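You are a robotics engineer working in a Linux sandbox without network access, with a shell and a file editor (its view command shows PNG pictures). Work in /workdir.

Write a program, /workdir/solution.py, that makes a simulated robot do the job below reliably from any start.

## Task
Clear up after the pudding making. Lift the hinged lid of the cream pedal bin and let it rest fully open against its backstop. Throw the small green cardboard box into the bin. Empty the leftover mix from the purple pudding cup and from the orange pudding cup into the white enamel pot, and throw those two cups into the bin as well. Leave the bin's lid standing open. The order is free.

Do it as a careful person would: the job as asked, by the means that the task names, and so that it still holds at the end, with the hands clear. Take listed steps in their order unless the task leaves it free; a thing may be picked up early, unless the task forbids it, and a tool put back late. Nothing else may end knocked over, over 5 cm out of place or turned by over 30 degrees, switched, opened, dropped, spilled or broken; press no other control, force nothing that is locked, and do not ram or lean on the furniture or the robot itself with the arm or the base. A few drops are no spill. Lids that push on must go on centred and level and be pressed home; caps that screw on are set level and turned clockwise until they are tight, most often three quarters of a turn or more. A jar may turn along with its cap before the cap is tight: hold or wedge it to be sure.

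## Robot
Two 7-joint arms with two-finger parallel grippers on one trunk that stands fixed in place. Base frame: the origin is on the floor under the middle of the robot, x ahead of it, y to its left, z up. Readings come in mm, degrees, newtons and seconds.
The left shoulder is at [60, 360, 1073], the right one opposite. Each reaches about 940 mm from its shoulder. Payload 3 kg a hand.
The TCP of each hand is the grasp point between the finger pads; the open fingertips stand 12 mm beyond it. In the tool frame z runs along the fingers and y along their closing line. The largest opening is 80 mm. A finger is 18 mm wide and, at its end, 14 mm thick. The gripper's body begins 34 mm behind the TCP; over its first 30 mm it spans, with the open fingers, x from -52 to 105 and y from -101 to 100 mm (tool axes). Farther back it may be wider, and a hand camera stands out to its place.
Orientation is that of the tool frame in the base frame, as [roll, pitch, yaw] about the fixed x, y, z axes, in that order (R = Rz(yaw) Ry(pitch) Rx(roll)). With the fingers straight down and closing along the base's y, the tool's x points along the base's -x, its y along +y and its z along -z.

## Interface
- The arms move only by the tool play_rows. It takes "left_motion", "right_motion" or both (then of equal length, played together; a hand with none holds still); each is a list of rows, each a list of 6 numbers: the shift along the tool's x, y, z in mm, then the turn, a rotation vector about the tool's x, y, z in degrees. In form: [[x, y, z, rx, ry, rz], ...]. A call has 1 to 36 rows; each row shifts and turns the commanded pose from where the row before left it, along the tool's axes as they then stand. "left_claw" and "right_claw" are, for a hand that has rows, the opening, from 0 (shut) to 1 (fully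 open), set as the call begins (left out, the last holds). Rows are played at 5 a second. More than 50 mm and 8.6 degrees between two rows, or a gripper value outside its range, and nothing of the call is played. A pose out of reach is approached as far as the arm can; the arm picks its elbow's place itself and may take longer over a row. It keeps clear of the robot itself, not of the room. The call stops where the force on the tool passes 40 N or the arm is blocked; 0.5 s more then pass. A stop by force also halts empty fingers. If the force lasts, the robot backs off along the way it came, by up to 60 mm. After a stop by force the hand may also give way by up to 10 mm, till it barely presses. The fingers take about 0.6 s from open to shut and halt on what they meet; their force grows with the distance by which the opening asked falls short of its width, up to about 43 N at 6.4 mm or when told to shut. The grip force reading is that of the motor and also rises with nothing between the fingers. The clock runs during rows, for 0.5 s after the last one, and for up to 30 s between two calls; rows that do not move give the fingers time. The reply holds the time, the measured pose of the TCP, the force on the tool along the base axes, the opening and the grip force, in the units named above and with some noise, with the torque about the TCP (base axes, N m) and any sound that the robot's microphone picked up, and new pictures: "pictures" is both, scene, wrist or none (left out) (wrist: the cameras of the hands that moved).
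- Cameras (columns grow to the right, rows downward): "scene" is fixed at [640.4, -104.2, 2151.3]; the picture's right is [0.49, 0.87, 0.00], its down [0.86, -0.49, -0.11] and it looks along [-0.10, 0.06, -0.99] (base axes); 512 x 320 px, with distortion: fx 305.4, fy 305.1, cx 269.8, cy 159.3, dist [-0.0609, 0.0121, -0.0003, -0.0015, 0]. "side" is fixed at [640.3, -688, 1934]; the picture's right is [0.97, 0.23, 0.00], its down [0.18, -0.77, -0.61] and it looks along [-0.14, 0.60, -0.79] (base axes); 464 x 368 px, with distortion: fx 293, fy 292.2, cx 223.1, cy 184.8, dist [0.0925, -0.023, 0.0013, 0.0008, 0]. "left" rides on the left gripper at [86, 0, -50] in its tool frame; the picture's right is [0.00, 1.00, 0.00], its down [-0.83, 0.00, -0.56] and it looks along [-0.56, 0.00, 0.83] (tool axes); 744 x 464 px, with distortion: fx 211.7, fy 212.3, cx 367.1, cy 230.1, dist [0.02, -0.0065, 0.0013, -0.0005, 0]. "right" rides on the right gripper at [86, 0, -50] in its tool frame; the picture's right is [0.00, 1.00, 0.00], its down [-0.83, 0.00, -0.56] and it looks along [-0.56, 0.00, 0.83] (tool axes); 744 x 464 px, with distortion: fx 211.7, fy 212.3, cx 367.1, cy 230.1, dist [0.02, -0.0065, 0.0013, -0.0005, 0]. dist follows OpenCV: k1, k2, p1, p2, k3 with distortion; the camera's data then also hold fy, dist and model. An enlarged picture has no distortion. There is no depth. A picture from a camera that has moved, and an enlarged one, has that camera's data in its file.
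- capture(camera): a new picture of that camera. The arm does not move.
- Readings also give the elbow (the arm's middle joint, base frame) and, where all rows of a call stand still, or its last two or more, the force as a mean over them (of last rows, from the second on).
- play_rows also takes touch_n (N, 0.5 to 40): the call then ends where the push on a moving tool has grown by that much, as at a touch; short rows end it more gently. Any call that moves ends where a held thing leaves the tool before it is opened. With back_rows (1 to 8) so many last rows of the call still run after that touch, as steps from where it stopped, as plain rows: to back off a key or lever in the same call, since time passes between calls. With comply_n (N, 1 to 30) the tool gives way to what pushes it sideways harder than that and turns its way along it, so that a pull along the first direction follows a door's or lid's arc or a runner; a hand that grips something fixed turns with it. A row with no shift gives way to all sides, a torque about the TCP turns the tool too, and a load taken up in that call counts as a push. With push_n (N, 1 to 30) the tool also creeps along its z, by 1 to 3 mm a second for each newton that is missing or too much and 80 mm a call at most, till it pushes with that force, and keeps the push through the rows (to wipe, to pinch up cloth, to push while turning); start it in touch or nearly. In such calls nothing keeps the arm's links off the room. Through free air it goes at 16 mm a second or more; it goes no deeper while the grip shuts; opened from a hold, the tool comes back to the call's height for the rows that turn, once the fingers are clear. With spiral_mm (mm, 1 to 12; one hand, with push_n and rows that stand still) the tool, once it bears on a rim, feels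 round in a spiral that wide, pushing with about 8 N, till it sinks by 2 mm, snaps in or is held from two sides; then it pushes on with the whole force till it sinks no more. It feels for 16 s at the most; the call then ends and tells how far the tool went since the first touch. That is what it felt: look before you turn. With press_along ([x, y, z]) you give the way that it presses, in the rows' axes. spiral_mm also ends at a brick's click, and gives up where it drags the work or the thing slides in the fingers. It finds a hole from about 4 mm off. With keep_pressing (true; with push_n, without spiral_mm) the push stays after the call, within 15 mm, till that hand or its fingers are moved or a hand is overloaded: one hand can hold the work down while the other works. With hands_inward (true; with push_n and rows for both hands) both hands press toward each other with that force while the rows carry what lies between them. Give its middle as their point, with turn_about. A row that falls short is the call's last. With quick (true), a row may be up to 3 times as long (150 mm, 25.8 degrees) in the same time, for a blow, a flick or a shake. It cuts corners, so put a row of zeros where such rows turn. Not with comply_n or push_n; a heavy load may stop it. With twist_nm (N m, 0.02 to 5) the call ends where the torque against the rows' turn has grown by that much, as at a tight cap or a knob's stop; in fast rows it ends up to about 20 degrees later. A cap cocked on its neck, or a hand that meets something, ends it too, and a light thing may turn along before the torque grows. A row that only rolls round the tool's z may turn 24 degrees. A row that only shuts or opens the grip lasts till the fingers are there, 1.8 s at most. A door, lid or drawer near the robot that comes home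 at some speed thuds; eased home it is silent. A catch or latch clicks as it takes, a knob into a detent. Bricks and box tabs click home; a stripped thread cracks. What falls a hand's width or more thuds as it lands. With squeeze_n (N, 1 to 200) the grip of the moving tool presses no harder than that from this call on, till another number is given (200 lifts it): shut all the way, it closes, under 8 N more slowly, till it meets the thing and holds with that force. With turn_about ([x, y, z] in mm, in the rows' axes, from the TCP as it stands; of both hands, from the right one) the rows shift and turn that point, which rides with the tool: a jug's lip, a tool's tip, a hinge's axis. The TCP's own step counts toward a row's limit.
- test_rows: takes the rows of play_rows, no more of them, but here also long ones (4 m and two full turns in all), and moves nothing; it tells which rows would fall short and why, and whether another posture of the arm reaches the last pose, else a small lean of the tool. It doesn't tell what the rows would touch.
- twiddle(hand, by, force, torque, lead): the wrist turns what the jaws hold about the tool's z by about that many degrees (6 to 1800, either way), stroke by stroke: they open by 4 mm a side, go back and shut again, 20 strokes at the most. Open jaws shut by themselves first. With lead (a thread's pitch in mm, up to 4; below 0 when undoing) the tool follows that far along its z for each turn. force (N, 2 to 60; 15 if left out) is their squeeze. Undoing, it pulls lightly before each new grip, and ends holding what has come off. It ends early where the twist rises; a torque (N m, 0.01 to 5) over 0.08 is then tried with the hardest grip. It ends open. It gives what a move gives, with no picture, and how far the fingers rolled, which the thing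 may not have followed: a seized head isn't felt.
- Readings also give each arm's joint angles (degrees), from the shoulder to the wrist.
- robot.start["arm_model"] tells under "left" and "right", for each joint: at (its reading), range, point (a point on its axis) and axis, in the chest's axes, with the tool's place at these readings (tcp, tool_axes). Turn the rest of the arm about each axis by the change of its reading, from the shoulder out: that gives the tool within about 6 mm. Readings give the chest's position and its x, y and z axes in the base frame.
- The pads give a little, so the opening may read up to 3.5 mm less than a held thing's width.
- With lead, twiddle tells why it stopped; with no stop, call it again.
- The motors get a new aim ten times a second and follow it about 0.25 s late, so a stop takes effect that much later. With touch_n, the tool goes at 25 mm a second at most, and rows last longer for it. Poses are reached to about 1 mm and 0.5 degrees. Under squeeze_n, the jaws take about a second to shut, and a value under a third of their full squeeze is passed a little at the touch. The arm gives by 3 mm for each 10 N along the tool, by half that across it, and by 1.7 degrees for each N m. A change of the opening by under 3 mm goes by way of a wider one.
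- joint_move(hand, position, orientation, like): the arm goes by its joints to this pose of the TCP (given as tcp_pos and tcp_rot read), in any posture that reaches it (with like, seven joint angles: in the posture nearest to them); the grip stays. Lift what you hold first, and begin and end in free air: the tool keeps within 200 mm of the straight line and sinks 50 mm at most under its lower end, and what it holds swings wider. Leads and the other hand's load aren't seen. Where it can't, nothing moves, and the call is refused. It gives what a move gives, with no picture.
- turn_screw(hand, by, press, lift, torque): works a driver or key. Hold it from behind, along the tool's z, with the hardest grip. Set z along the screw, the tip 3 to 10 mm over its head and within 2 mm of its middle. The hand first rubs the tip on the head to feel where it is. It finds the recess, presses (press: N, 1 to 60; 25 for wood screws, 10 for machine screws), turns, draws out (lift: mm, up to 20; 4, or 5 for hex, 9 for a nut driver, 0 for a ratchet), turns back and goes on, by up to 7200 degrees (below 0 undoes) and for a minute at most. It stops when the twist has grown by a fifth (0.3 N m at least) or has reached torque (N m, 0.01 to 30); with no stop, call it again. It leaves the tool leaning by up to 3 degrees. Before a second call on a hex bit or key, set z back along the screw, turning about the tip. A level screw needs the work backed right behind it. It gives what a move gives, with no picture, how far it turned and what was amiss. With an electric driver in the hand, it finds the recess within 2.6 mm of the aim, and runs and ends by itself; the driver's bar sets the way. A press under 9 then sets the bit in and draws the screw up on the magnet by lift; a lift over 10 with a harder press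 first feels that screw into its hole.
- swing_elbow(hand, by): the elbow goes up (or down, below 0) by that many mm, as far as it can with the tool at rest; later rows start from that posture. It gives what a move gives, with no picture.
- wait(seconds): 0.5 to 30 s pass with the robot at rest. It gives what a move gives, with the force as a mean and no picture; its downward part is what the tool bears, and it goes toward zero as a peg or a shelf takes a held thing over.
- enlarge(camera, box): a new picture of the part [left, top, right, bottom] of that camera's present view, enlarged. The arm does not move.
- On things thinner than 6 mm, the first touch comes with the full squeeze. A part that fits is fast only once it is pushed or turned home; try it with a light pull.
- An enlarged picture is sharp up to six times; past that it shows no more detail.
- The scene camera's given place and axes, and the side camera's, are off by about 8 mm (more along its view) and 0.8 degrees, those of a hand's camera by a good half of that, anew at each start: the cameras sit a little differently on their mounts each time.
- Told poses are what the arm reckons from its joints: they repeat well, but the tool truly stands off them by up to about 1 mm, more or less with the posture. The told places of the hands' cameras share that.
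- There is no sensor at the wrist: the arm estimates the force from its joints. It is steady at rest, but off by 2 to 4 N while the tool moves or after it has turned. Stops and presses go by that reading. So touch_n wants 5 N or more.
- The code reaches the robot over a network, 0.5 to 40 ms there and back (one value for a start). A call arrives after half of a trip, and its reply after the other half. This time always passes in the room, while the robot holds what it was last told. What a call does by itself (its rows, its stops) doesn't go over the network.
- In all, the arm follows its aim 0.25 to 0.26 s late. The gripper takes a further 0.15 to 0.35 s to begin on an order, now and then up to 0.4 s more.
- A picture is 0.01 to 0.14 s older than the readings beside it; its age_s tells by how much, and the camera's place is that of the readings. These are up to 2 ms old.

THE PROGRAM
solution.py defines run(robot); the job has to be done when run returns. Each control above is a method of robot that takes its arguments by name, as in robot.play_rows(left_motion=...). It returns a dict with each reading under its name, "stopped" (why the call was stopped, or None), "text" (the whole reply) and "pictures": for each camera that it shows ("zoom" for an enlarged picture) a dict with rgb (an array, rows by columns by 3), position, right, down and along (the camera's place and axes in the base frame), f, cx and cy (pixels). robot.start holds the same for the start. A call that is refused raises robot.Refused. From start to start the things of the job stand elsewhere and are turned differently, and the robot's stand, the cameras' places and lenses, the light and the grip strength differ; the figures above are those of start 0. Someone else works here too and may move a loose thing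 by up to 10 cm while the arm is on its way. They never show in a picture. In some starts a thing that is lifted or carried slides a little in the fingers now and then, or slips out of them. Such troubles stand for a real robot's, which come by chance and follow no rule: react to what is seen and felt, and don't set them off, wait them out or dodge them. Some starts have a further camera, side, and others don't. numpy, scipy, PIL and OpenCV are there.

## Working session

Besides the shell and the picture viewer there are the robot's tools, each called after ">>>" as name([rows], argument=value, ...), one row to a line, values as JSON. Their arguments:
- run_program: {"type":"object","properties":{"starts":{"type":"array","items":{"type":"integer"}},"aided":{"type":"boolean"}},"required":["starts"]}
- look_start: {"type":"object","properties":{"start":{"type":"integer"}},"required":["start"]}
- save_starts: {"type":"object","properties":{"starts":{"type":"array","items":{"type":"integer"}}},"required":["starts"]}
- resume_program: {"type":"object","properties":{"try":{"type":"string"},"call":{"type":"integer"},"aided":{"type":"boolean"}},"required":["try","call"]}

Start 0 reads:
clock: 0.0
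left_tcp_pos: [322.9, 92.7, 1481.0]
left_tcp_rot: [180.0, 0.0, -180.0]
left_wrist_force: [0.0, 0.0, 0.0]
left_wrist_torque: [0.0, 0.0, 0.0]
left_finger_gap: 80.0
left_grip_force: 0.0
left_joint angles: [27.1, -11.5, 13.7, 65.8, 3.3, 125.3, 42.5]
left_elbow: [64.9, 334.9, 1399.2]
right_tcp_pos: [288.3, -171.9, 1480.8]
right_tcp_rot: [-180.0, 0.0, 180.0]
right_wrist_force: [0.0, 0.0, 0.0]
right_wrist_torque: [0.0, 0.0, 0.0]
right_finger_gap: 80.0
right_grip_force: 0.1
right_joint angles: [29.8, -24.3, 5.2, 78.1, 2.6, 126.1, 36.1]
right_elbow: [8.0, -381.1, 1395.1]
chest position: [0.2, 0.1, 1073.2]
chest axes: [[1.0, -0.0002, 0.0], [0.0002, 1.0, 0.0], [0.0, 0.0, 1.0]]
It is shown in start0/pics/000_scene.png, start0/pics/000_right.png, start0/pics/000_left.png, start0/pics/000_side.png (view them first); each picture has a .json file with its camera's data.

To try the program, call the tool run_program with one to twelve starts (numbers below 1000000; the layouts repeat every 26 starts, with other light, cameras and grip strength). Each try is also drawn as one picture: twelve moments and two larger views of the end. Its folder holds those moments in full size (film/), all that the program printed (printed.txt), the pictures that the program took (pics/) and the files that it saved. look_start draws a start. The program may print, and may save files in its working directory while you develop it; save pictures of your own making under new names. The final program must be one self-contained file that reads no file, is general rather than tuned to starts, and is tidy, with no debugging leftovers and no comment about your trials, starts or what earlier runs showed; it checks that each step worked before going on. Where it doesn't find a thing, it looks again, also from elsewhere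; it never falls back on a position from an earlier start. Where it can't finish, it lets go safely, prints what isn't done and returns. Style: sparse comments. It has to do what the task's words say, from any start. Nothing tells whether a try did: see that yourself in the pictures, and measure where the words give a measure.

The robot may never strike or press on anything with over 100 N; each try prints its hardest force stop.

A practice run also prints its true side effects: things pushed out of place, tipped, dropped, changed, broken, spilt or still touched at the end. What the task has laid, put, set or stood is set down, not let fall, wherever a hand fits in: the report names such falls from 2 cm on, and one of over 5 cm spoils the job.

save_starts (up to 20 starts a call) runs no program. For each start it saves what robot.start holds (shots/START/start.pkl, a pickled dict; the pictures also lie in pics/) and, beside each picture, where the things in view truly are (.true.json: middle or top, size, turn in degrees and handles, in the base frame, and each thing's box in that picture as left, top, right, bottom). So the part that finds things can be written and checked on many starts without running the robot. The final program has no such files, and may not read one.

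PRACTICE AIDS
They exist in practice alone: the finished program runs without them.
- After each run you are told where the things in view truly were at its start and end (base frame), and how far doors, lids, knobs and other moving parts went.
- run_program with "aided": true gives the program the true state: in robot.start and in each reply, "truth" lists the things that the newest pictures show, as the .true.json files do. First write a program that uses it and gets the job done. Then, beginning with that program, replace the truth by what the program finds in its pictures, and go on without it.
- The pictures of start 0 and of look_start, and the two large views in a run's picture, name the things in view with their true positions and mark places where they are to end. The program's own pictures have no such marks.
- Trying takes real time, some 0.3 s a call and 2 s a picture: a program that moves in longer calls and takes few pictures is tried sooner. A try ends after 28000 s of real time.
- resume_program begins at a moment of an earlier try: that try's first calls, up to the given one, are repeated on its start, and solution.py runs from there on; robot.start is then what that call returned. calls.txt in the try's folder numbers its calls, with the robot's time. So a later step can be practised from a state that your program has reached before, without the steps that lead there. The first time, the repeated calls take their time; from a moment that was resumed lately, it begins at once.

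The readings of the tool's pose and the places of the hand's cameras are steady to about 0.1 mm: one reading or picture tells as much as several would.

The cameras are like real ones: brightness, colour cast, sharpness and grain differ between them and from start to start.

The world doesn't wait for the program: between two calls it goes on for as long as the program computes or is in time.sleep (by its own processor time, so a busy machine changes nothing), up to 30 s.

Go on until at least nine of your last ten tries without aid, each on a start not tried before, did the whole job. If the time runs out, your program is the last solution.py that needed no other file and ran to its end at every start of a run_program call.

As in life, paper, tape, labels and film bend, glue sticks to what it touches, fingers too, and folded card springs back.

```bash
cd /workdir; ls -laR . | head -50; cat start0/pics/*.json; nproc; free -g; python3 -c "import sys,cv2,scipy,numpy;print(sys.version,cv2.__version__,scipy.__version__,numpy.__version__)"; pip list 2>/dev/null
```

```text
.:
total 16
drwxr-xr-x  4 agent agent 4096 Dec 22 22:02 .
drwxr-xr-x 22 root  root  4096 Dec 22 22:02 ..
drwxr-xr-x  2 agent agent 4096 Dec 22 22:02 pics
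drwxr-xr-x  3 agent agent 4096 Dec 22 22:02 start0

./pics:
total 8
drwxr-xr-x 2 agent agent 4096 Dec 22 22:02 .
drwxr-xr-x 4 agent agent 4096 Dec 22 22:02 ..

./start0:
total 12
drwxr-xr-x 3 agent agent 4096 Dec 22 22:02 .
drwxr-xr-x 4 agent agent 4096 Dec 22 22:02 ..
drwxr-xr-x 2 agent agent 4096 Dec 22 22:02 pics

./start0/pics:
total 1500
drwxr-xr-x 2 agent agent   4096 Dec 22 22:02 .
drwxr-xr-x 3 agent agent   4096 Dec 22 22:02 ..
-rw-r--r-- 1 agent agent    266 Jan  1  1970 000_left.json
-rw-r--r-- 1 agent agent 514181 Jan  1  1970 000_left.png
-rw-r--r-- 1 agent agent    271 Jan  1  1970 000_right.json
-rw-r--r-- 1 agent agent 492868 Jan  1  1970 000_right.png
-rw-r--r-- 1 agent agent    274 Jan  1  1970 000_scene.json
-rw-r--r-- 1 agent agent 233648 Jan  1  1970 000_scene.png
-rw-r--r-- 1 agent agent    273 Jan  1  1970 000_side.json
-rw-r--r-- 1 agent agent 260521 Jan  1  1970 000_side.png
{"position": [236.9, 92.2, 1531.2], "right": [-0.0, 1.0, -0.0004], "down": [0.8257, 0.0002, 0.564], "along": [0.564, -0.0003, -0.8257], "f": 211.7, "cx": 367.1, "cy": 230.1, "fy": 212.3, "dist": [0.02, -0.0065, 0.0013, -0.0005, 0], "model": "radial", "age_s": 0.024}{"position": [201.3, -171.9, 1530.7], "right": [0.0007, 1.0, -0.0003], "down": [0.8257, -0.0004, 0.564], "along": [0.564, -0.0007, -0.8257], "f": 211.7, "cx": 367.1, "cy": 230.1, "fy": 212.3, "dist": [0.02, -0.0065, 0.0013, -0.0005, 0], "model": "radial", "age_s": 0.022}{"position": [640.4, -104.2, 2151.3], "right": [0.4931, 0.87, 0.0], "down": [0.8643, -0.4899, -0.1137], "along": [-0.0989, 0.0561, -0.9935], "f": 305.4, "cx": 269.8, "cy": 159.3, "fy": 305.1, "dist": [-0.0609, 0.0121, -0.0003, -0.0015, 0], "model": "radial", "age_s": 0.046}{"position": [640.3, -688.0, 1934.0], "right": [0.9728, 0.2318, 0.0], "down":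 [0.1833, -0.7692, -0.6121], "along": [-0.1419, 0.5955, -0.7907], "f": 293.0, "cx": 223.1, "cy": 184.8, "fy": 292.2, "dist": [0.0925, -0.023, 0.0013, 0.0008, 0], "model": "radial", "age_s": 0.034}2
               total        used        free      shared  buff/cache   available
Mem:               3           0           3           0           0           3
Swap:              0           0           0
3.13.15 (main, Aug  5 2026, 12:25:43) [GCC 15.3.0] 4.12.0 1.16.1 2.3.5
```

View /workdir/start0/pics/000_scene.png

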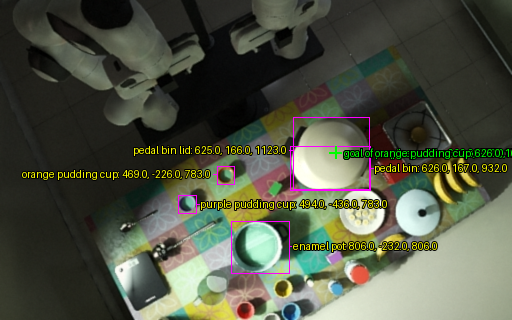

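View /workdir/start0/pics/000_right.png

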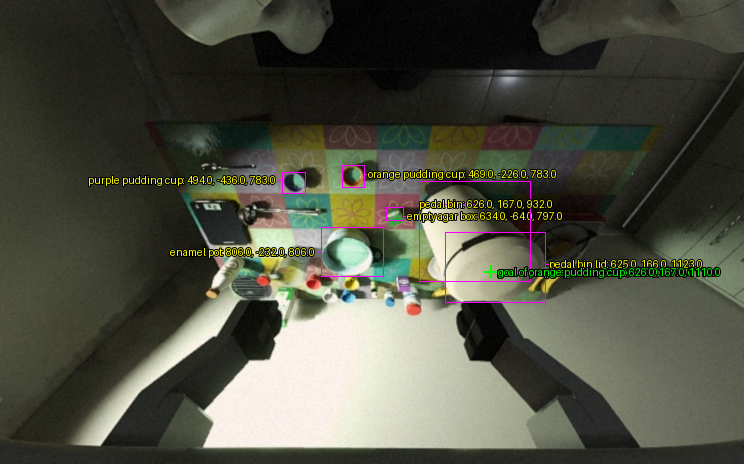

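View /workdir/start0/pics/000_left.png

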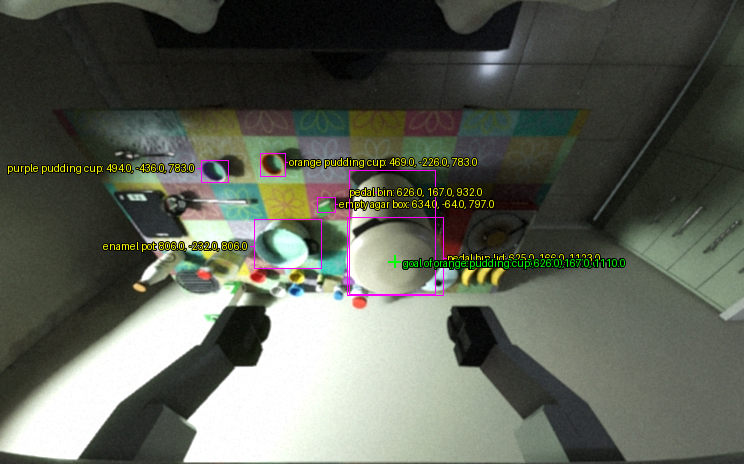

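View /workdir/start0/pics/000_side.png

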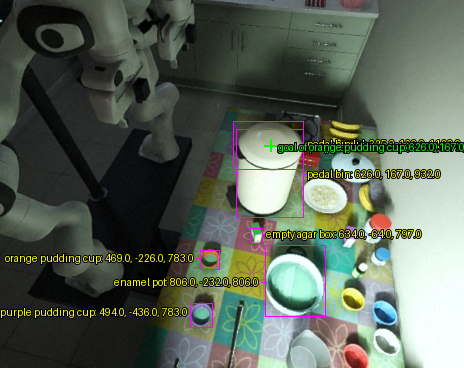

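>>> save_starts(starts=[0,1,2,3,4,5,6,7,8,9,10,11,12,13,14,15,16,17,18,19])

```text
shots/0: start.pkl, pics/000_scene.true.json, pics/000_right.true.json, pics/000_left.true.json, pics/000_side.true.json
shots/1: start.pkl, pics/000_scene.true.json, pics/000_right.true.json, pics/000_left.true.json, pics/000_side.true.json
shots/2: start.pkl, pics/000_scene.true.json, pics/000_right.true.json, pics/000_left.true.json, pics/000_side.true.json
shots/3: start.pkl, pics/000_scene.true.json, pics/000_right.true.json, pics/000_left.true.json, pics/000_side.true.json
shots/4: start.pkl, pics/000_scene.true.json, pics/000_right.true.json, pics/000_left.true.json, pics/000_side.true.json
shots/5: start.pkl, pics/000_scene.true.json, pics/000_right.true.json, pics/000_left.true.json, pics/000_side.true.json
shots/6: start.pkl, pics/000_scene.true.json, pics/000_right.true.json, pics/000_left.true.json, pics/000_side.true.json
shots/7: start.pkl, pics/000_scene.true.json, pics/000_right.true.json, pics/000_left.true.json, pics/000_side.true.json
shots/8: start.pkl, pics/000_scene.true.json, pics/000_right.true.json, pics/000_left.true.json, pics/000_side.true.json
shots/9: start.pkl, pics/000_scene.true.json, pics/000_right.true.json, pics/000_left.true.json, pics/000_side.true.json
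shots/10: start.pkl, pics/000_scene.true.json, pics/000_right.true.json, pics/000_left.true.json, pics/000_side.true.json
shots/11: start.pkl, pics/000_scene.true.json, pics/000_right.true.json, pics/000_left.true.json, pics/000_side.true.json
shots/12: start.pkl, pics/000_scene.true.json, pics/000_right.true.json, pics/000_left.true.json, pics/000_side.true.json
shots/13: start.pkl, pics/000_scene.true.json, pics/000_right.true.json, pics/000_left.true.json, pics/000_side.true.json
shots/14: start.pkl, pics/000_scene.true.json, pics/000_right.true.json, pics/000_left.true.json, pics/000_side.true.json
shots/15: start.pkl, pics/000_scene.true.json, pics/000_right.true.json, pics/000_left.true.json, pics/000_side.true.json
shots/16: start.pkl, pics/000_scene.true.json, pics/000_right.true.json, pics/000_left.true.json, pics/000_side.true.json
shots/17: start.pkl, pics/000_scene.true.json, pics/000_right.true.json, pics/000_left.true.json, pics/000_side.true.json
shots/18: start.pkl, pics/000_scene.true.json, pics/000_right.true.json, pics/000_left.true.json, pics/000_side.true.json
shots/19: start.pkl, pics/000_scene.true.json, pics/000_right.true.json, pics/000_left.true.json, pics/000_side.true.json
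```

```bash
cd /workdir; ls shots/0 shots/0/pics; cat shots/0/pics/000_right.true.json; echo; cat shots/0/pics/000_side.true.json; echo; python3 -c "
import pickle
s=pickle.load(open('shots/0/start.pkl','rb'))
for k,v in s.items():
    if k=='pictures':
        for c,p in v.items(): print(c,{a:(b if a!='rgb' else b.shape) for a,b in p.items()})
    else: print(k,repr(v))
"
```

```text
shots/0:
pics
start.pkl

shots/0/pics:
000_left.json
000_left.png
000_left.true.json
000_right.json
000_right.png
000_right.true.json
000_scene.json
000_scene.png
000_scene.true.json
000_side.json
000_side.png
000_side.true.json
{"time_s": 0.0, "things": [{"name": "pedal bin lid", "centre": [625.0, 166.0, 1123.0], "handles": [[512.0, 91.0, 1111.0]], "moves": "turns", "axis": [-0.55, 0.83, 0.0], "pivot": [730.0, 236.0, 1109.0], "now": -0.0, "shut_open": [0.0, 94.0], "box": [445, 232, 545, 302]}, {"name": "empty agar box", "centre": [634.0, -64.0, 797.0], "size": [56.0, 30.0, 75.0], "yaw": -65.0, "tilt": 0, "foot_top_z": [760.0, 835.0], "box": [386, 207, 403, 220]}, {"name": "pedal bin", "centre": [626.0, 167.0, 932.0], "size": [250.0, 250.0, 345.0], "yaw": -56.0, "tilt": 0, "foot_top_z": [760.0, 1105.0], "box": [419, 181, 530, 281]}, {"name": "purple pudding cup", "centre": [494.0, -436.0, 783.0], "size": [78.0, 78.0, 47.0], "yaw": 91.0, "tilt": 0, "foot_top_z": [760.0, 807.0], "box": [282, 172, 305, 193]}, {"name": "enamel pot", "centre": [806.0, -232.0, 806.0], "size": [258.0, 210.0, 92.0], "yaw": -94.0, "tilt": 0, "foot_top_z": [760.0, 852.0], "box": [321, 227, 383, 276]}, {"name": "orange pudding cup", "centre": [469.0, -226.0, 783.0], "size": [78.0, 78.0, 47.0], "yaw": 19.0, "tilt": 0, "foot_top_z": [760.0, 807.0], "box": [342, 165, 364, 187]}]}
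{"time_s": 0.0, "things": [{"name": "pedal bin lid", "centre": [625.0, 166.0, 1123.0], "handles": [[512.0, 91.0, 1111.0]], "moves": "turns", "axis": [-0.55, 0.83, 0.0], "pivot": [730.0, 236.0, 1109.0], "now": -0.0, "shut_open": [0.0, 94.0], "box": [233, 121, 303, 169]}, {"name": "empty agar box", "centre": [634.0, -64.0, 797.0], "size": [56.0, 30.0, 75.0], "yaw": -65.0, "tilt": 0, "foot_top_z": [760.0, 835.0], "box": [250, 228, 262, 243]}, {"name": "pedal bin", "centre": [626.0, 167.0, 932.0], "size": [250.0, 250.0, 345.0], "yaw": -56.0, "tilt": 0, "foot_top_z": [760.0, 1105.0], "box": [236, 129, 303, 217]}, {"name": "purple pudding cup", "centre": [494.0, -436.0, 783.0], "size": [78.0, 78.0, 47.0], "yaw": 91.0, "tilt": 0, "foot_top_z": [760.0, 807.0], "box": [190, 303, 212, 327]}, {"name": "enamel pot", "centre": [806.0, -232.0, 806.0], "size": [258.0, 210.0, 92.0], "yaw": -94.0, "tilt": 0, "foot_top_z": [760.0, 852.0], "box": [265, 245, 325, 316]}, {"name": "orange pudding cup", "centre": [469.0, -226.0, 783.0], "size": [78.0, 78.0, 47.0], "yaw": 19.0, "tilt": 0, "foot_top_z": [760.0, 807.0], "box": [200, 250, 219, 269]}]}
stopped None
text 'clock: 0.0\nleft_tcp_pos: [322.9, 92.7, 1481.0]\nleft_tcp_rot: [180.0, 0.0, -180.0]\nleft_wrist_force: [0.0, 0.0, 0.0]\nleft_wrist_torque: [0.0, 0.0, 0.0]\nleft_finger_gap: 80.0\nleft_grip_force: 0.0\nleft_joint angles: [27.1, -11.5, 13.7, 65.8, 3.3, 125.3, 42.5]\nleft_elbow: [64.9, 334.9, 1399.2]\nright_tcp_pos: [288.3, -171.9, 1480.8]\nright_tcp_rot: [-180.0, 0.0, 180.0]\nright_wrist_force: [0.0, 0.0, 0.0]\nright_wrist_torque: [0.0, 0.0, 0.0]\nright_finger_gap: 80.0\nright_grip_force: 0.1\nright_joint angles: [29.8, -24.3, 5.2, 78.1, 2.6, 126.1, 36.1]\nright_elbow: [8.0, -381.1, 1395.1]\nchest position: [0.2, 0.1, 1073.2]\nchest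 axes: [[1.0, -0.0002, 0.0], [0.0002, 1.0, 0.0], [0.0, 0.0, 1.0]]'
clock 0.0
left_tcp_pos [322.9, 92.7, 1481.0]
left_tcp_rot [180.0, 0.0, -180.0]
left_wrist_force [0.0, 0.0, 0.0]
left_wrist_torque [0.0, 0.0, 0.0]
left_finger_gap 80.0
left_grip_force 0.0
left_joint angles [27.1, -11.5, 13.7, 65.8, 3.3, 125.3, 42.5]
left_elbow [64.9, 334.9, 1399.2]
right_tcp_pos [288.3, -171.9, 1480.8]
right_tcp_rot [-180.0, 0.0, 180.0]
right_wrist_force [0.0, 0.0, 0.0]
right_wrist_torque [0.0, 0.0, 0.0]
right_finger_gap 80.0
right_grip_force 0.1
right_joint angles [29.8, -24.3, 5.2, 78.1, 2.6, 126.1, 36.1]
right_elbow [8.0, -381.1, 1395.1]
chest position [0.2, 0.1, 1073.2]
chest axes [[1.0, -0.0002, 0.0], [0.0002, 1.0, 0.0], [0.0, 0.0, 1.0]]
scene {'position': array([ 640.4, -104.2, 2151.3]), 'right': array([0.4931, 0.87  , 0.    ]), 'down': array([ 0.8643, -0.4899, -0.1137]), 'along': array([-0.0989,  0.0561, -0.9935]), 'f': 305.4, 'cx': 269.8, 'cy': 159.3, 'fy': 305.1, 'dist': array([-0.0609,  0.0121, -0.0003, -0.0015,  0.    ]), 'model': 'radial', 'age_s': 0.046, 'rgb': (320, 512, 3)}
right {'position': array([ 201.3, -171.9, 1530.7]), 'right': array([ 7.e-04,  1.e+00, -3.e-04]), 'down': array([ 8.257e-01, -4.000e-04,  5.640e-01]), 'along': array([ 5.640e-01, -7.000e-04, -8.257e-01]), 'f': 211.7, 'cx': 367.1, 'cy': 230.1, 'fy': 212.3, 'dist': array([ 0.02  , -0.0065,  0.0013, -0.0005,  0.    ]), 'model': 'radial', 'age_s': 0.022, 'rgb': (464, 744, 3)}
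left {'position': array([ 236.9,   92.2, 1531.2]), 'right': array([-0.e+00,  1.e+00, -4.e-04]), 'down': array([8.257e-01, 2.000e-04, 5.640e-01]), 'along': array([ 5.640e-01, -3.000e-04, -8.257e-01]), 'f': 211.7, 'cx': 367.1, 'cy': 230.1, 'fy': 212.3, 'dist': array([ 0.02  , -0.0065,  0.0013, -0.0005,  0.    ]), 'model': 'radial', 'age_s': 0.024, 'rgb': (464, 744, 3)}
side {'position': array([ 640.3, -688. , 1934. ]), 'right': array([0.9728, 0.2318, 0.    ]), 'down': array([ 0.1833, -0.7692, -0.6121]), 'along': array([-0.1419,  0.5955, -0.7907]), 'f': 293.0, 'cx': 223.1, 'cy': 184.8, 'fy': 292.2, 'dist': array([ 0.0925, -0.023 ,  0.0013,  0.0008,  0.    ]), 'model': 'radial', 'age_s': 0.034, 'rgb': (368, 464, 3)}
arm_model {'left': {'at': [27.13, -11.46, 13.73, 65.79, 3.29, 125.26, 42.52], 'range': [[-164.0, 164.0], [-99.0, 99.0], [-164.0, 164.0], [6.0, 174.0], [-164.0, 164.0], [-33.0, 179.0], [-209.0, 119.0]], 'point': [[60.0, 360.0, 0.0], [60.0, 360.0, 0.0], [4.1, 388.6, 309.7], [65.1, 335.4, 325.6], [257.7, 152.3, 614.8], [257.7, 152.3, 614.8], [322.7, 92.8, 507.8]], 'axis': [[0.0, 0.0, -1.0], [0.4561, 0.8899, 0.0], [0.1769, -0.0907, -0.98], [0.6501, 0.7584, 0.0472], [-0.6015, 0.5515, -0.5779], [0.6757, 0.7372, 0.0003], [-0.0007, 0.0003, 1.0]], 'slides': [False, False, False, False, False, False, False], 'tcp': [322.8, 92.7, 407.8], 'tool_axes': [[-1.0, -0.0003, -0.0007], [-0.0003, 1.0, -0.0003], [0.0007, -0.0003, -1.0]]}, 'right': {'at': [29.8, -24.33, 5.22, 78.07, 2.65, 126.12, 36.13], 'range': [[-164.0, 164.0], [-99.0, 99.0], [-164.0, 164.0], [6.0, 174.0], [-164.0, 164.0], [-33.0, 179.0], [-209.0, 119.0]], 'point': [[60.0, -360.0, 0.0], [60.0, -360.0, 0.0], [-53.0, -424.7, 287.9], [8.2, -381.0, 321.8], [217.2, -223.8, 614.8], [217.2, -223.8, 614.8], [288.3, -171.9,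 507.9]], 'axis': [[0.0, 0.0, 1.0], [-0.4969, 0.8678, 0.0], [-0.3576, -0.2048, 0.9112], [-0.5667, 0.823, -0.0375], [0.6523, 0.476, 0.5899], [-0.5894, 0.8078, -0.0001], [0.0005, 0.0002, -1.0]], 'slides': [False, False, False, False, False, False, False], 'tcp': [288.4, -171.9, 407.9], 'tool_axes': [[-1.0, 0.0002, -0.0005], [0.0002, 1.0, 0.0002], [0.0005, 0.0002, -1.0]]}}
```

>>> save_starts(starts=[20,21,22,23,24,25,26,27,28,29,30,31,32,33,34,35,36,37,38,39])

```text
shots/20: start.pkl, pics/000_scene.true.json, pics/000_right.true.json, pics/000_left.true.json, pics/000_side.true.json
shots/21: start.pkl, pics/000_scene.true.json, pics/000_right.true.json, pics/000_left.true.json, pics/000_side.true.json
shots/22: start.pkl, pics/000_scene.true.json, pics/000_right.true.json, pics/000_left.true.json, pics/000_side.true.json
shots/23: start.pkl, pics/000_scene.true.json, pics/000_right.true.json, pics/000_left.true.json, pics/000_side.true.json
shots/24: start.pkl, pics/000_scene.true.json, pics/000_right.true.json, pics/000_left.true.json, pics/000_side.true.json
shots/25: start.pkl, pics/000_scene.true.json, pics/000_right.true.json, pics/000_left.true.json, pics/000_side.true.json
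shots/26: start.pkl, pics/000_scene.true.json, pics/000_right.true.json, pics/000_left.true.json, pics/000_side.true.json
shots/27: start.pkl, pics/000_scene.true.json, pics/000_right.true.json, pics/000_left.true.json, pics/000_side.true.json
shots/28: start.pkl, pics/000_scene.true.json, pics/000_right.true.json, pics/000_left.true.json, pics/000_side.true.json
shots/29: start.pkl, pics/000_scene.true.json, pics/000_right.true.json, pics/000_left.true.json, pics/000_side.true.json
shots/30: start.pkl, pics/000_scene.true.json, pics/000_right.true.json, pics/000_left.true.json, pics/000_side.true.json
shots/31: start.pkl, pics/000_scene.true.json, pics/000_right.true.json, pics/000_left.true.json, pics/000_side.true.json
shots/32: start.pkl, pics/000_scene.true.json, pics/000_right.true.json, pics/000_left.true.json, pics/000_side.true.json
shots/33: start.pkl, pics/000_scene.true.json, pics/000_right.true.json, pics/000_left.true.json, pics/000_side.true.json
shots/34: start.pkl, pics/000_scene.true.json, pics/000_right.true.json, pics/000_left.true.json, pics/000_side.true.json
shots/35: start.pkl, pics/000_scene.true.json, pics/000_right.true.json, pics/000_left.true.json, pics/000_side.true.json
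shots/36: start.pkl, pics/000_scene.true.json, pics/000_right.true.json, pics/000_left.true.json, pics/000_side.true.json
shots/37: start.pkl, pics/000_scene.true.json, pics/000_right.true.json, pics/000_left.true.json, pics/000_side.true.json
shots/38: start.pkl, pics/000_scene.true.json, pics/000_right.true.json, pics/000_left.true.json, pics/000_side.true.json
shots/39: start.pkl, pics/000_scene.true.json, pics/000_right.true.json, pics/000_left.true.json, pics/000_side.true.json
```

```bash
cd /workdir; mkdir -p dev; cat > dev/common.py <<'E'
import pickle, json, glob, numpy as np
def load(s):
    st=pickle.load(open(f'/workdir/shots/{s}/start.pkl','rb'))
    T={}
    for f in glob.glob(f'/workdir/shots/{s}/pics/*.true.json'):
        for t in json.load(open(f))['things']: T[t['name']]=t
    return st,T
E
cd dev; python3 -c "
from common import *
for s in range(40):
    st,T=load(s)
    print(s,'chest',st['chest position'],np.round(st['chest axes'][0],3),'L',st['left_tcp_pos'],st['left_tcp_rot'],'R',st['right_tcp_pos'],list(st['pictures']),st['pictures']['scene']['position'],st['pictures']['scene']['rgb'].shape, st['pictures']['left']['rgb'].shape,st['pictures']['left']['f'])
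    if s<28:
      for n in sorted(T):
        t=T[n]
        print('    ',n[:13],*[t[k] for k in t if k not in('name','box','moves','tilt','now')])
" | sed 's/\.0\b//g'
```

```text
0 chest [0.2, 0.1, 1073.2] [ 1. -0.  0.] L [322.9, 92.7, 1481] [180, 0, -180] R [288.3, -171.9, 1480.8] ['scene', 'right', 'left', 'side'] [ 640.4 -104.2 2151.3] (320, 512, 3) (464, 744, 3) 211.7
     empty agar bo [634, -64, 797] [56, 30, 75] -65 [760, 835]
     enamel pot [806, -232, 806] [258, 210, 92] -94 [760, 852]
     orange puddin [469, -226, 783] [78, 78, 47] 19 [760, 807]
     pedal bin [626, 167, 932] [250, 250, 345] -56 [760, 1105]
     pedal bin lid [625, 166, 1123] [[512, 91, 1111]] [-0.55, 0.83, 0] [730, 236, 1109] [0, 94]
     purple puddin [494, -436, 783] [78, 78, 47] 91 [760, 807]
1 chest [0.1, -0.1, 1073] [1. 0. 0.] L [291.5, 166.9, 1480.9] [-180, 0, -180] R [313.6, -121.5, 1481] ['scene', 'right', 'left', 'side'] [ 675.9 -268.9 2085.1] (320, 512, 3) (464, 744, 3) 211.7
     empty agar bo [560, -186, 797] [56, 30, 75] -143 [760, 835]
     enamel pot [756, -161, 806] [258, 210, 92] -178 [760, 852]
     orange puddin [489, -52, 783] [78, 78, 47] 48 [760, 807]
     pedal bin [611, 212, 932] [250, 250, 345] -114 [760, 1105]
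     pedal bin lid [610, 212, 1123] [[486, 268, 1111]] [0.41, 0.91, 0] [725, 161, 1109] [0, 94]
     purple puddin [460, -351, 783] [78, 78, 47] 155 [760, 807]
2 chest [-0.1, 0.1, 1072.9] [1. 0. 0.] L [265.6, 205.9, 1502.6] [-180, 0, 180] R [330.6, -58, 1480.7] ['scene', 'right', 'left', 'side'] [ 777.5  -65.7 2164.7] (320, 512, 3) (464, 744, 3) 211.7
     empty agar bo [616, 26, 797] [56, 30, 75] 138 [760, 835]
     enamel pot [841, -101, 806] [258, 210, 92] 173 [760, 852]
     orange puddin [404, 102, 783] [78, 78, 47] -22 [760, 807]
     pedal bin [654, 252, 932] [250, 250, 345] -82 [760, 1105]
     pedal bin lid [653, 252, 1123] [[518, 232, 1111]] [-0.14, 0.99, 0] [778, 270, 1109] [0, 94]
     purple puddin [510, -185, 783] [78, 78, 47] 49 [760, 807]
3 chest [0.1, -0, 1073] [ 1. -0.  0.] L [300.8, 149.5, 1481] [180, 0, 180] R [321, -99.2, 1480.7] ['scene', 'right', 'left', 'side'] [ 821.4  -95.  2155. ] (320, 512, 3) (464, 744, 3) 211.7
     empty agar bo [597, -185, 797] [56, 30, 75] -153 [760, 835]
     enamel pot [822, -177, 806] [258, 210, 92] -92 [760, 852]
     orange puddin [496, -42, 783] [78, 78, 47] -54 [760, 807]
     pedal bin [630, 229, 932] [250, 250, 345] -83 [760, 1105]
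     pedal bin lid [629, 229, 1123] [[494, 213, 1111]] [-0.12, 0.99, 0] [754, 243, 1109] [0, 94]
     purple puddin [409, -250, 783] [78, 78, 47] -11 [760, 807]
4 chest [0, -0.1, 1073.1] [1. 0. 0.] L [321.6, 94.3, 1481.6] [-179.8, 0.1, 179.8] R [297.6, -155.2, 1481.2] ['scene', 'right', 'left', 'side'] [ 715.7 -319.7 2168.1] (320, 512, 3) (464, 744, 3) 211.7
     empty agar bo [669, -106, 797] [56, 30, 75] -157 [760, 835]
     enamel pot [863, -263, 806] [258, 210, 92] 101 [760, 852]
     orange puddin [479, 29, 783] [78, 78, 47] -55 [760, 807]
     pedal bin [680, 100, 932] [250, 250, 345] -90 [760, 1105]
     pedal bin lid [679, 100, 1123] [[543, 100, 1111]] [0, 1, 0] [805, 100, 1109] [0, 94]
     purple puddin [426, -344, 783] [78, 78, 47] 153 [760, 807]
5 chest [-0, 0.1, 1073] [1. 0. 0.] L [322.4, 94.4, 1481] [180, 0, 180] R [289.2, -172.7, 1516.3] ['scene', 'right', 'left', 'side'] [ 687.1 -314.  2147.6] (320, 512, 3) (464, 744, 3) 211.7
     empty agar bo [613, -259, 797] [56, 30, 75] 98 [760, 835]
     enamel pot [894, -258, 806] [258, 210, 92] -95 [760, 852]
     orange puddin [448, -247, 783] [78, 78, 47] 80 [760, 807]
     pedal bin [683, 76, 932] [250, 250, 345] -90 [760, 1105]
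     pedal bin lid [682, 76, 1123] [[546, 77, 1111]] [0.01, 1, 0] [808, 75, 1109] [0, 94]
     purple puddin [536, -443, 783] [78, 78, 47] 59 [760, 807]
6 chest [-0, -0, 1073.1] [1. 0. 0.] L [317.2, 111.8, 1480.9] [179.9, 0, -179.9] R [317.6, -110.3, 1480.8] ['scene', 'right', 'left', 'side'] [ 745.4  132.3 2156.2] (320, 512, 3) (464, 744, 3) 211.7
     empty agar bo [579, -116, 797] [56, 30, 75] -55 [760, 835]
     enamel pot [790, -161, 806] [258, 210, 92] -141 [760, 852]
     orange puddin [394, -150, 783] [78, 78, 47] -33 [760, 807]
     pedal bin [634, 165, 932] [250, 250, 345] -78 [760, 1105]
     pedal bin lid [633, 165, 1123] [[500, 137, 1111]] [-0.2, 0.98, 0] [756, 190, 1109] [0, 94]
     purple puddin [450, -321, 783] [78, 78, 47] 123 [760, 807]
7 chest [0.1, 0.2, 1073] [1. 0. 0.] L [300.8, 149, 1481.2] [-180, 0, 180] R [315.5, -113.7, 1481.1] ['scene', 'right', 'left', 'side'] [ 621.6 -145.5 2123.8] (320, 512, 3) (464, 744, 3) 211.7
     empty agar bo [503, -68, 797] [56, 30, 75] -49 [760, 835]
     enamel pot [675, -154, 806] [258, 210, 92] 84 [760, 852]
     orange puddin [343, -163, 783] [78, 78, 47] 121 [760, 807]
     pedal bin [537, 179, 932] [250, 250, 345] -160 [760, 1105]
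     pedal bin lid [537, 180, 1123] [[490, 308, 1111]] [0.94, 0.34, 0] [580, 62, 1109] [0, 94]
     purple puddin [331, -303, 783] [78, 78, 47] -155 [760, 807]
8 chest [-0.1, -0.2, 1073.1] [1. 0. 0.] L [316.5, 112, 1481.2] [180, 0, 180] R [304.3, -141.2, 1481.2] ['scene', 'right', 'left', 'side'] [ 457.7  276.1 2141.2] (320, 512, 3) (464, 744, 3) 211.7
     empty agar bo [648, -165, 797] [56, 30, 75] 74 [760, 835]
     enamel pot [853, -196, 806] [258, 210, 92] 163 [760, 852]
     orange puddin [436, -291, 783] [78, 78, 47] 121 [760, 807]
     pedal bin [635, 194, 932] [250, 250, 345] -145 [760, 1105]
     pedal bin lid [634, 195, 1123] [[557, 307, 1111]] [0.82, 0.57, 0] [706, 91, 1109] [0, 94]
     purple puddin [552, -384, 783] [78, 78, 47] 99 [760, 807]
9 chest [-0, 0.1, 1073] [1. 0. 0.] L [304.3, 142.5, 1481.2] [-180, 0.1, -179.9] R [312.3, -124.3, 1480.9] ['scene', 'right', 'left', 'side'] [ 425.5 -132.3 2154.9] (320, 512, 3) (464, 744, 3) 211.7
     empty agar bo [595, -46, 797] [56, 30, 75] -89 [760, 835]
     enamel pot [805, -140, 806] [258, 210, 92] -85 [760, 852]
     orange puddin [425, -5, 783] [78, 78, 47] 163 [760, 807]
     pedal bin [587, 221, 932] [250, 250, 345] -91 [760, 1105]
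     pedal bin lid [586, 221, 1123] [[450, 223, 1111]] [0.01, 1, 0] [712, 219, 1109] [0, 94]
     purple puddin [448, -209, 783] [78, 78, 47] -84 [760, 807]
10 chest [0.1, -0.1, 1073.1] [ 1. -0.  0.] L [306.8, 135.3, 1481.3] [180, 0, 179.9] R [287.1, -174.6, 1480.6] ['scene', 'right', 'left', 'side'] [ 719.9 -279.2 2182.9] (320, 512, 3) (464, 744, 3) 211.7
     empty agar bo [630, -144, 797] [56, 30, 75] -163 [760, 835]
     enamel pot [844, -249, 806] [258, 210, 92] 85 [760, 852]
     orange puddin [372, -283, 783] [78, 78, 47] -145 [760, 807]
     pedal bin [616, 145, 932] [250, 250, 345] -166 [760, 1105]
     pedal bin lid [616, 146, 1123] [[582, 278, 1111]] [0.97, 0.25, 0] [647, 24, 1109] [0, 94]
     purple puddin [548, -313, 783] [78, 78, 47] 7 [760, 807]
11 chest [-0, -0, 1072.9] [ 1. -0.  0.] L [309.8, 128.7, 1481] [-179.9, 0, -179.9] R [310.3, -127.8, 1480.6] ['scene', 'right', 'left', 'side'] [ 829.4 -183.9 2112. ] (320, 512, 3) (464, 744, 3) 211.7
     empty agar bo [570, -60, 797] [56, 30, 75] -90 [760, 835]
     enamel pot [768, -172, 806] [258, 210, 92] 101 [760, 852]
     orange puddin [386, -119, 783] [78, 78, 47] 28 [760, 807]
     pedal bin [574, 140, 932] [250, 250, 345] -166 [760, 1105]
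     pedal bin lid [574, 141, 1123] [[541, 273, 1111]] [0.97, 0.24, 0] [604, 19, 1109] [0, 94]
     purple puddin [539, -179, 783] [78, 78, 47] 48 [760, 807]
12 chest [-0.1, -0.2, 1072.9] [1. 0. 0.] L [315.4, 115.3, 1481] [180, 0, -180] R [319.7, -103.4, 1507.6] ['scene', 'right', 'left', 'side'] [ 683.5 -107.2 2218.9] (320, 512, 3) (464, 744, 3) 211.7
     empty agar bo [560, -12, 797] [56, 30, 75] -122 [760, 835]
     enamel pot [817, -285, 806] [258, 210, 92] 81 [760, 852]
     orange puddin [384, -152, 783] [78, 78, 47] -28 [760, 807]
     pedal bin [635, 188, 932] [250, 250, 345] -92 [760, 1105]
     pedal bin lid [634, 188, 1123] [[498, 193, 1111]] [0.03, 1, 0] [760, 184, 1109] [0, 94]
     purple puddin [550, -332, 783] [78, 78, 47] -160 [760, 807]
13 chest [0.1, -0.1, 1073] [1. 0. 0.] L [291.7, 165.7, 1481.1] [180, 0, 180] R [309.5, -130.6, 1480.8] ['scene', 'right', 'left', 'side'] [ 850.4 -151.  2082.1] (320, 512, 3) (464, 744, 3) 211.7
     empty agar bo [557, -145, 797] [56, 30, 75] 74 [760, 835]
     enamel pot [737, -172, 806] [258, 210, 92] 86 [760, 852]
     orange puddin [505, -55, 783] [78, 78, 47] 9 [760, 807]
     pedal bin [608, 207, 932] [250, 250, 345] -143 [760, 1105]
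     pedal bin lid [607, 208, 1123] [[525, 316, 1111]] [0.79, 0.61, 0] [684, 108, 1109] [0, 94]
     purple puddin [520, -382, 783] [78, 78, 47] -82 [760, 807]
14 chest [0, -0.1, 1072.9] [1. 0. 0.] L [307, 136.1, 1480.7] [-180, 0, -180] R [314.4, -118.6, 1481] ['scene', 'right', 'left', 'side'] [ 787.2  207.  2130.9] (320, 512, 3) (464, 744, 3) 211.7
     empty agar bo [568, -115, 797] [56, 30, 75] 166 [760, 835]
     enamel pot [770, -190, 806] [258, 210, 92] -94 [760, 852]
     orange puddin [332, -191, 783] [78, 78, 47] -3 [760, 807]
     pedal bin [582, 157, 932] [250, 250, 345] -19 [760, 1105]
     pedal bin lid [582, 156, 1123] [[537, 28, 1111]] [-0.94, 0.33, 0] [623, 275, 1109] [0, 94]
     purple puddin [477, -242, 783] [78, 78, 47] -154 [760, 807]
15 chest [-0.2, -0.2, 1073.1] [ 1. -0.  0.] L [321.8, 97.5, 1480.4] [-180, 0, 180] R [285.6, -177.8, 1480.7] ['scene', 'right', 'left', 'side'] [ 397.2 -405.9 2117.4] (320, 512, 3) (464, 744, 3) 211.7
     empty agar bo [547, -93, 797] [56, 30, 75] 134 [760, 835]
     enamel pot [779, -222, 806] [258, 210, 92] 6 [760, 852]
     orange puddin [351, -323, 783] [78, 78, 47] 35 [760, 807]
     pedal bin [572, 122, 932] [250, 250, 345] -17 [760, 1105]
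     pedal bin lid [572, 121, 1123] [[531, -9, 1111]] [-0.95, 0.3, 0] [609, 241, 1109] [0, 94]
     purple puddin [491, -286, 783] [78, 78, 47] 17 [760, 807]
16 chest [0.1, 0.1, 1073] [1. 0. 0.] L [317.3, 108.7, 1481] [-180, 0.1, -179.9] R [295.3, -159.5, 1481.1] ['scene', 'right', 'left', 'side'] [ 497.2  137.5 2135.3] (320, 512, 3) (464, 744, 3) 211.7
     empty agar bo [520, -60, 797] [56, 30, 75] -90 [760, 835]
     enamel pot [682, -189, 806] [258, 210, 92] 178 [760, 852]
     orange puddin [337, -193, 783] [78, 78, 47] -120 [760, 807]
     pedal bin [535, 155, 932] [250, 250, 345] -156 [760, 1105]
     pedal bin lid [535, 156, 1123] [[480, 281, 1111]] [0.92, 0.4, 0] [585, 40, 1109] [0, 94]
     purple puddin [462, -331, 783] [78, 78, 47] 180 [760, 807]
17 chest [-0, -0.1, 1073.1] [ 1. -0.  0.] L [330.3, 62.7, 1480.9] [-180, 0, -180] R [332.4, -240.7, 1481.3] ['scene', 'right', 'left', 'side'] [ 444.7  -66.5 2162.4] (320, 512, 3) (464, 744, 3) 211.7
     empty agar bo [552, -177, 797] [56, 30, 75] -72 [760, 835]
     enamel pot [807, -297, 806] [258, 210, 92] 87 [760, 852]
     orange puddin [376, -65, 783] [78, 78, 47] -29 [760, 807]
     pedal bin [630, 100, 932] [250, 250, 345] -90 [760, 1105]
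     pedal bin lid [629, 100, 1123] [[493, 100, 1111]] [0, 1, 0] [755, 100, 1109] [0, 94]
     purple puddin [495, -494, 783] [78, 78, 47] -114 [760, 807]
18 chest [-0.1, 0.1, 1073] [1. 0. 0.] L [281.9, 182.3, 1511] [-180, -0.1, 179.9] R [308.1, -133.7, 1480.7] ['scene', 'right', 'left', 'side'] [ 704.5 -179.9 2118.3] (320, 512, 3) (464, 744, 3) 211.7
     empty agar bo [628, 6, 797] [56, 30, 75] 107 [760, 835]
     enamel pot [843, -117, 806] [258, 210, 92] 84 [760, 852]
     orange puddin [523, -184, 783] [78, 78, 47] -71 [760, 807]
     pedal bin [630, 250, 932] [250, 250, 345] -90 [760, 1105]
     pedal bin lid [629, 250, 1123] [[493, 250, 1111]] [0, 1, 0] [755, 250, 1109] [0, 94]
     purple puddin [522, -315, 783] [78, 78, 47] -11 [760, 807]
19 chest [-0.1, 0.1, 1072.9] [1. 0. 0.] L [302.5, 146.1, 1481] [179.9, 0.1, 180] R [316.4, -111.4, 1480.3] ['scene', 'right', 'left', 'side'] [ 768.6  247.4 2146.4] (320, 512, 3) (464, 744, 3) 211.7
     empty agar bo [610, -106, 797] [56, 30, 75] 26 [760, 835]
     enamel pot [790, -170, 806] [258, 210, 92] 80 [760, 852]
     orange puddin [372, -171, 783] [78, 78, 47] 122 [760, 807]
     pedal bin [610, 183, 932] [250, 250, 345] -26 [760, 1105]
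     pedal bin lid [610, 182, 1123] [[550, 60, 1111]] [-0.9, 0.44, 0] [665, 295, 1109] [0, 94]
     purple puddin [497, -244, 783] [78, 78, 47] 154 [760, 807]
20 chest [0, -0, 1072.9] [ 1. -0.  0.] L [289.4, 170.6, 1481.1] [-180, 0, -180] R [311.6, -125.4, 1480.8] ['scene', 'right', 'left', 'side'] [ 566.4  -60.1 2204.9] (320, 512, 3) (464, 744, 3) 211.7
     empty agar bo [462, -81, 797] [56, 30, 75] 142 [760, 835]
     enamel pot [687, -154, 806] [258, 210, 92] -136 [760, 852]
     orange puddin [292, -53, 783] [78, 78, 47] -87 [760, 807]
     pedal bin [526, 204, 932] [250, 250, 345] -67 [760, 1105]
     pedal bin lid [525, 203, 1123] [[400, 150, 1111]] [-0.39, 0.92, 0] [641, 253, 1109] [0, 94]
     purple puddin [391, -243, 783] [78, 78, 47] -71 [760, 807]
21 chest [-0.2, 0.2, 1073.1] [1. 0. 0.] L [317.4, 110.2, 1480.5] [180, -0.1, 179.9] R [292.3, -165.4, 1481] ['scene', 'right', 'left', 'side'] [ 639.5  301.5 2093.8] (320, 512, 3) (464, 744, 3) 211.7
     empty agar bo [610, -169, 797] [56, 30, 75] -84 [760, 835]
     enamel pot [780, -176, 806] [258, 210, 92] -90 [760, 852]
     orange puddin [454, -114, 783] [78, 78, 47] 61 [760, 807]
     pedal bin [565, 141, 932] [250, 250, 345] -72 [760, 1105]
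     pedal bin lid [564, 141, 1123] [[435, 98, 1111]] [-0.32, 0.95, 0] [684, 180, 1109] [0, 94]
     purple puddin [516, -276, 783] [78, 78, 47] -164 [760, 807]
22 chest [0.2, -0.2, 1072.9] [ 1. -0.  0.] L [303.8, 142.2, 1481.1] [180, 0, -179.9] R [321.8, -97.3, 1480.3] ['scene', 'right', 'left', 'side'] [ 499.5 -110.7 2174.7] (320, 512, 3) (464, 744, 3) 211.7
     empty agar bo [556, -26, 797] [56, 30, 75] 16 [760, 835]
     enamel pot [768, -118, 806] [258, 210, 92] 35 [760, 852]
     orange puddin [377, 51, 783] [78, 78, 47] 110 [760, 807]
     pedal bin [623, 235, 932] [250, 250, 345] -12 [760, 1105]
     pedal bin lid [623, 234, 1123] [[594, 101, 1111]] [-0.98, 0.21, 0] [650, 357, 1109] [0, 94]
     purple puddin [512, -326, 783] [78, 78, 47] -107 [760, 807]
23 chest [0, -0.1, 1073.1] [ 1. -0.  0.] L [318, 108.3, 1508.3] [-179.9, 0, 180] R [304.5, -140.8, 1481.3] ['scene', 'right', 'left', 'side'] [ 702.2  283.3 2117.6] (320, 512, 3) (464, 744, 3) 211.7
     empty agar bo [603, -275, 797] [56, 30, 75] -31 [760, 835]
     enamel pot [835, -175, 806] [258, 210, 92] 94 [760, 852]
     orange puddin [507, -112, 783] [78, 78, 47] 79 [760, 807]
     pedal bin [570, 177, 932] [250, 250, 345] -7 [760, 1105]
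     pedal bin lid [570, 176, 1123] [[554, 41, 1111]] [-0.99, 0.12, 0] [585, 301, 1109] [0, 94]
     purple puddin [494, -264, 783] [78, 78, 47] 100 [760, 807]
24 chest [-0, -0.1, 1072.9] [ 1. -0.  0.] L [287.4, 173.5, 1501.3] [180, 0.1, 179.9] R [321.5, -99.2, 1481] ['scene', 'right', 'left', 'side'] [ 675.7   96.  2145.1] (320, 512, 3) (464, 744, 3) 211.7
     empty agar bo [555, 16, 797] [56, 30, 75] -89 [760, 835]
     enamel pot [770, -116, 806] [258, 210, 92] -117 [760, 852]
     orange puddin [393, -31, 783] [78, 78, 47] 169 [760, 807]
     pedal bin [630, 200, 932] [250, 250, 345] -90 [760, 1105]
     pedal bin lid [629, 200, 1123] [[493, 200, 1111]] [0, 1, 0] [755, 200, 1109] [0, 94]
     purple puddin [374, -321, 783] [78, 78, 47] -47 [760, 807]
25 chest [-0.2, -0, 1073.1] [ 1. -0.  0.] L [299.5, 152.8, 1480.4] [180, -0.1, -180] R [297.4, -156.3, 1480.8] ['scene', 'right', 'left', 'side'] [ 739.5 -348.5 2051.8] (320, 512, 3) (464, 744, 3) 211.7
     empty agar bo [638, -103, 797] [56, 30, 75] 167 [760, 835]
     enamel pot [795, -153, 806] [258, 210, 92] 92 [760, 852]
     orange puddin [542, -63, 783] [78, 78, 47] 161 [760, 807]
     pedal bin [635, 180, 932] [250, 250, 345] -73 [760, 1105]
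     pedal bin lid [634, 180, 1123] [[504, 141, 1111]] [-0.29, 0.96, 0] [755, 216, 1109] [0, 94]
     purple puddin [485, -343, 783] [78, 78, 47] 64 [760, 807]
26 chest [0, -0.1, 1073.1] [1. 0. 0.] L [312.3, 124.2, 1481.3] [-180, 0, 180] R [299.7, -152.3, 1480.9] ['scene', 'right', 'left', 'side'] [ 713.8  -18.7 2142.8] (320, 512, 3) (464, 744, 3) 211.7
     empty agar bo [634, -64, 797] [56, 30, 75] -65 [760, 835]
     enamel pot [806, -232, 806] [258, 210, 92] -94 [760, 852]
     orange puddin [469, -226, 783] [78, 78, 47] 19 [760, 807]
     pedal bin [626, 167, 932] [250, 250, 345] -56 [760, 1105]
     pedal bin lid [625, 166, 1123] [[512, 91, 1111]] [-0.55, 0.83, 0] [730, 236, 1109] [0, 94]
     purple puddin [494, -436, 783] [78, 78, 47] 91 [760, 807]
27 chest [-0, -0, 1073.1] [1. 0. 0.] L [303.1, 145, 1480.9] [180, 0, 180] R [310.3, -129, 1481.2] ['scene', 'right', 'left', 'side'] [ 689.5   18.7 2117.5] (320, 512, 3) (464, 744, 3) 211.7
     empty agar bo [560, -186, 797] [56, 30, 75] -143 [760, 835]
     enamel pot [756, -161, 806] [258, 210, 92] -178 [760, 852]
     orange puddin [489, -52, 783] [78, 78, 47] 48 [760, 807]
     pedal bin [611, 212, 932] [250, 250, 345] -114 [760, 1105]
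     pedal bin lid [610, 212, 1123] [[486, 268, 1111]] [0.41, 0.91, 0] [725, 161, 1109] [0, 94]
     purple puddin [460, -351, 783] [78, 78, 47] 155 [760, 807]
28 chest [0, -0, 1073.1] [ 1. -0.  0.] L [329.8, 244.9, 1480.9] [-180, 0, -180] R [323.7, -89.2, 1481.3] ['scene', 'right', 'left', 'side'] [ 741.6 -149.9 2156. ] (320, 512, 3) (464, 744, 3) 211.7
29 chest [-0, -0, 1073] [ 1. -0.  0.] L [313.2, 119.6, 1480.7] [180, -0.1, 179.8] R [322.3, -94.6, 1480.9] ['scene', 'right', 'left', 'side'] [ 723.3 -199.2 2153.2] (320, 512, 3) (464, 744, 3) 211.7
30 chest [0.1, -0, 1072.8] [1. 0. 0.] L [313.4, 119.8, 1481.1] [180, 0, 179.9] R [296.1, -160.5, 1480.8] ['scene', 'right', 'left', 'side'] [ 575.2 -226.9 2193.1] (320, 512, 3) (464, 744, 3) 211.7
31 chest [0, -0.2, 1073] [ 1. -0.  0.] L [318.8, 104.9, 1480.9] [180, 0, 179.9] R [289.9, -169.7, 1481.2] ['scene', 'right', 'left', 'side'] [ 753.5 -434.4 2111.5] (320, 512, 3) (464, 744, 3) 211.7
32 chest [-0.1, -0.2, 1072.8] [ 1. -0.  0.] L [306.4, 136.2, 1480.5] [179.9, -0.1, 180] R [313.1, -122.1, 1480.9] ['scene', 'right', 'left', 'side'] [ 605.8 -365.7 2130.7] (320, 512, 3) (464, 744, 3) 211.7
33 chest [0, 0, 1073] [ 1. -0.  0.] L [313.9, 120.2, 1481.1] [-180, 0, -179.9] R [309.4, -130.1, 1481] ['scene', 'right', 'left', 'side'] [ 657.6  -99.2 2121.8] (320, 512, 3) (464, 744, 3) 211.7
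34 chest [-0.1, -0, 1073] [1. 0. 0.] L [300.3, 150.9, 1480.9] [180, 0, -180] R [294.5, -161.5, 1503.7] ['scene', 'right', 'left', 'side'] [ 546.3 -347.3 2146.4] (320, 512, 3) (464, 744, 3) 211.7
35 chest [-0.1, -0.2, 1073] [1. 0. 0.] L [303, 145.4, 1512.5] [-180, 0, -180] R [316.4, -112.2, 1508.5] ['scene', 'right', 'left', 'side'] [ 660.7  -75.4 2164. ] (320, 512, 3) (464, 744, 3) 211.7
36 chest [0.1, 0.1, 1073] [1. 0. 0.] L [307.5, 135.3, 1480.7] [180, 0, 180] R [304.2, -142.5, 1480.5] ['scene', 'right', 'left', 'side'] [ 815.3 -154.5 2183.4] (320, 512, 3) (464, 744, 3) 211.7
37 chest [-0.2, -0.1, 1073] [1. 0. 0.] L [294.6, 162.3, 1481.4] [-179.9, 0.1, -179.9] R [319, -107.8, 1480.8] ['scene', 'right', 'left', 'side'] [ 699.5  -61.3 2159. ] (320, 512, 3) (464, 744, 3) 211.7
38 chest [-0, -0, 1073.1] [1. 0. 0.] L [313.8, 120.1, 1481] [-180, 0, -180] R [316.1, -115.5, 1481.6] ['scene', 'right', 'left', 'side'] [ 463.4  363.  2137.5] (320, 512, 3) (464, 744, 3) 211.7
39 chest [-0.1, 0, 1073] [ 1. -0.  0.] L [313.3, 120.5, 1481.3] [-180, 0.1, 180] R [304.3, -143.2, 1480.6] ['scene', 'right', 'left', 'side'] [ 709.  -154.  2115.9] (320, 512, 3) (464, 744, 3) 211.7
```

```bash
cd /workdir/dev; python3 -c "
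from common import *
import cv2
ims=[]
for s in [1,2,4,7,10,14,20,23]:
    st,T=load(s)
    im=st['pictures']['right']['rgb'][80:330,130:640]
    im=cv2.resize(im,None,fx=1.8,fy=1.8,interpolation=cv2.INTER_CUBIC)
    cv2.putText(im,str(s),(5,25),0,1,(255,255,0),2)
    ims.append(im)
cv2.imwrite('/tmp/a.png',np.vstack([np.hstack(ims[i:i+2]) for i in range(0,8,2)])[...,::-1])
"
```

```text
(no output)
```

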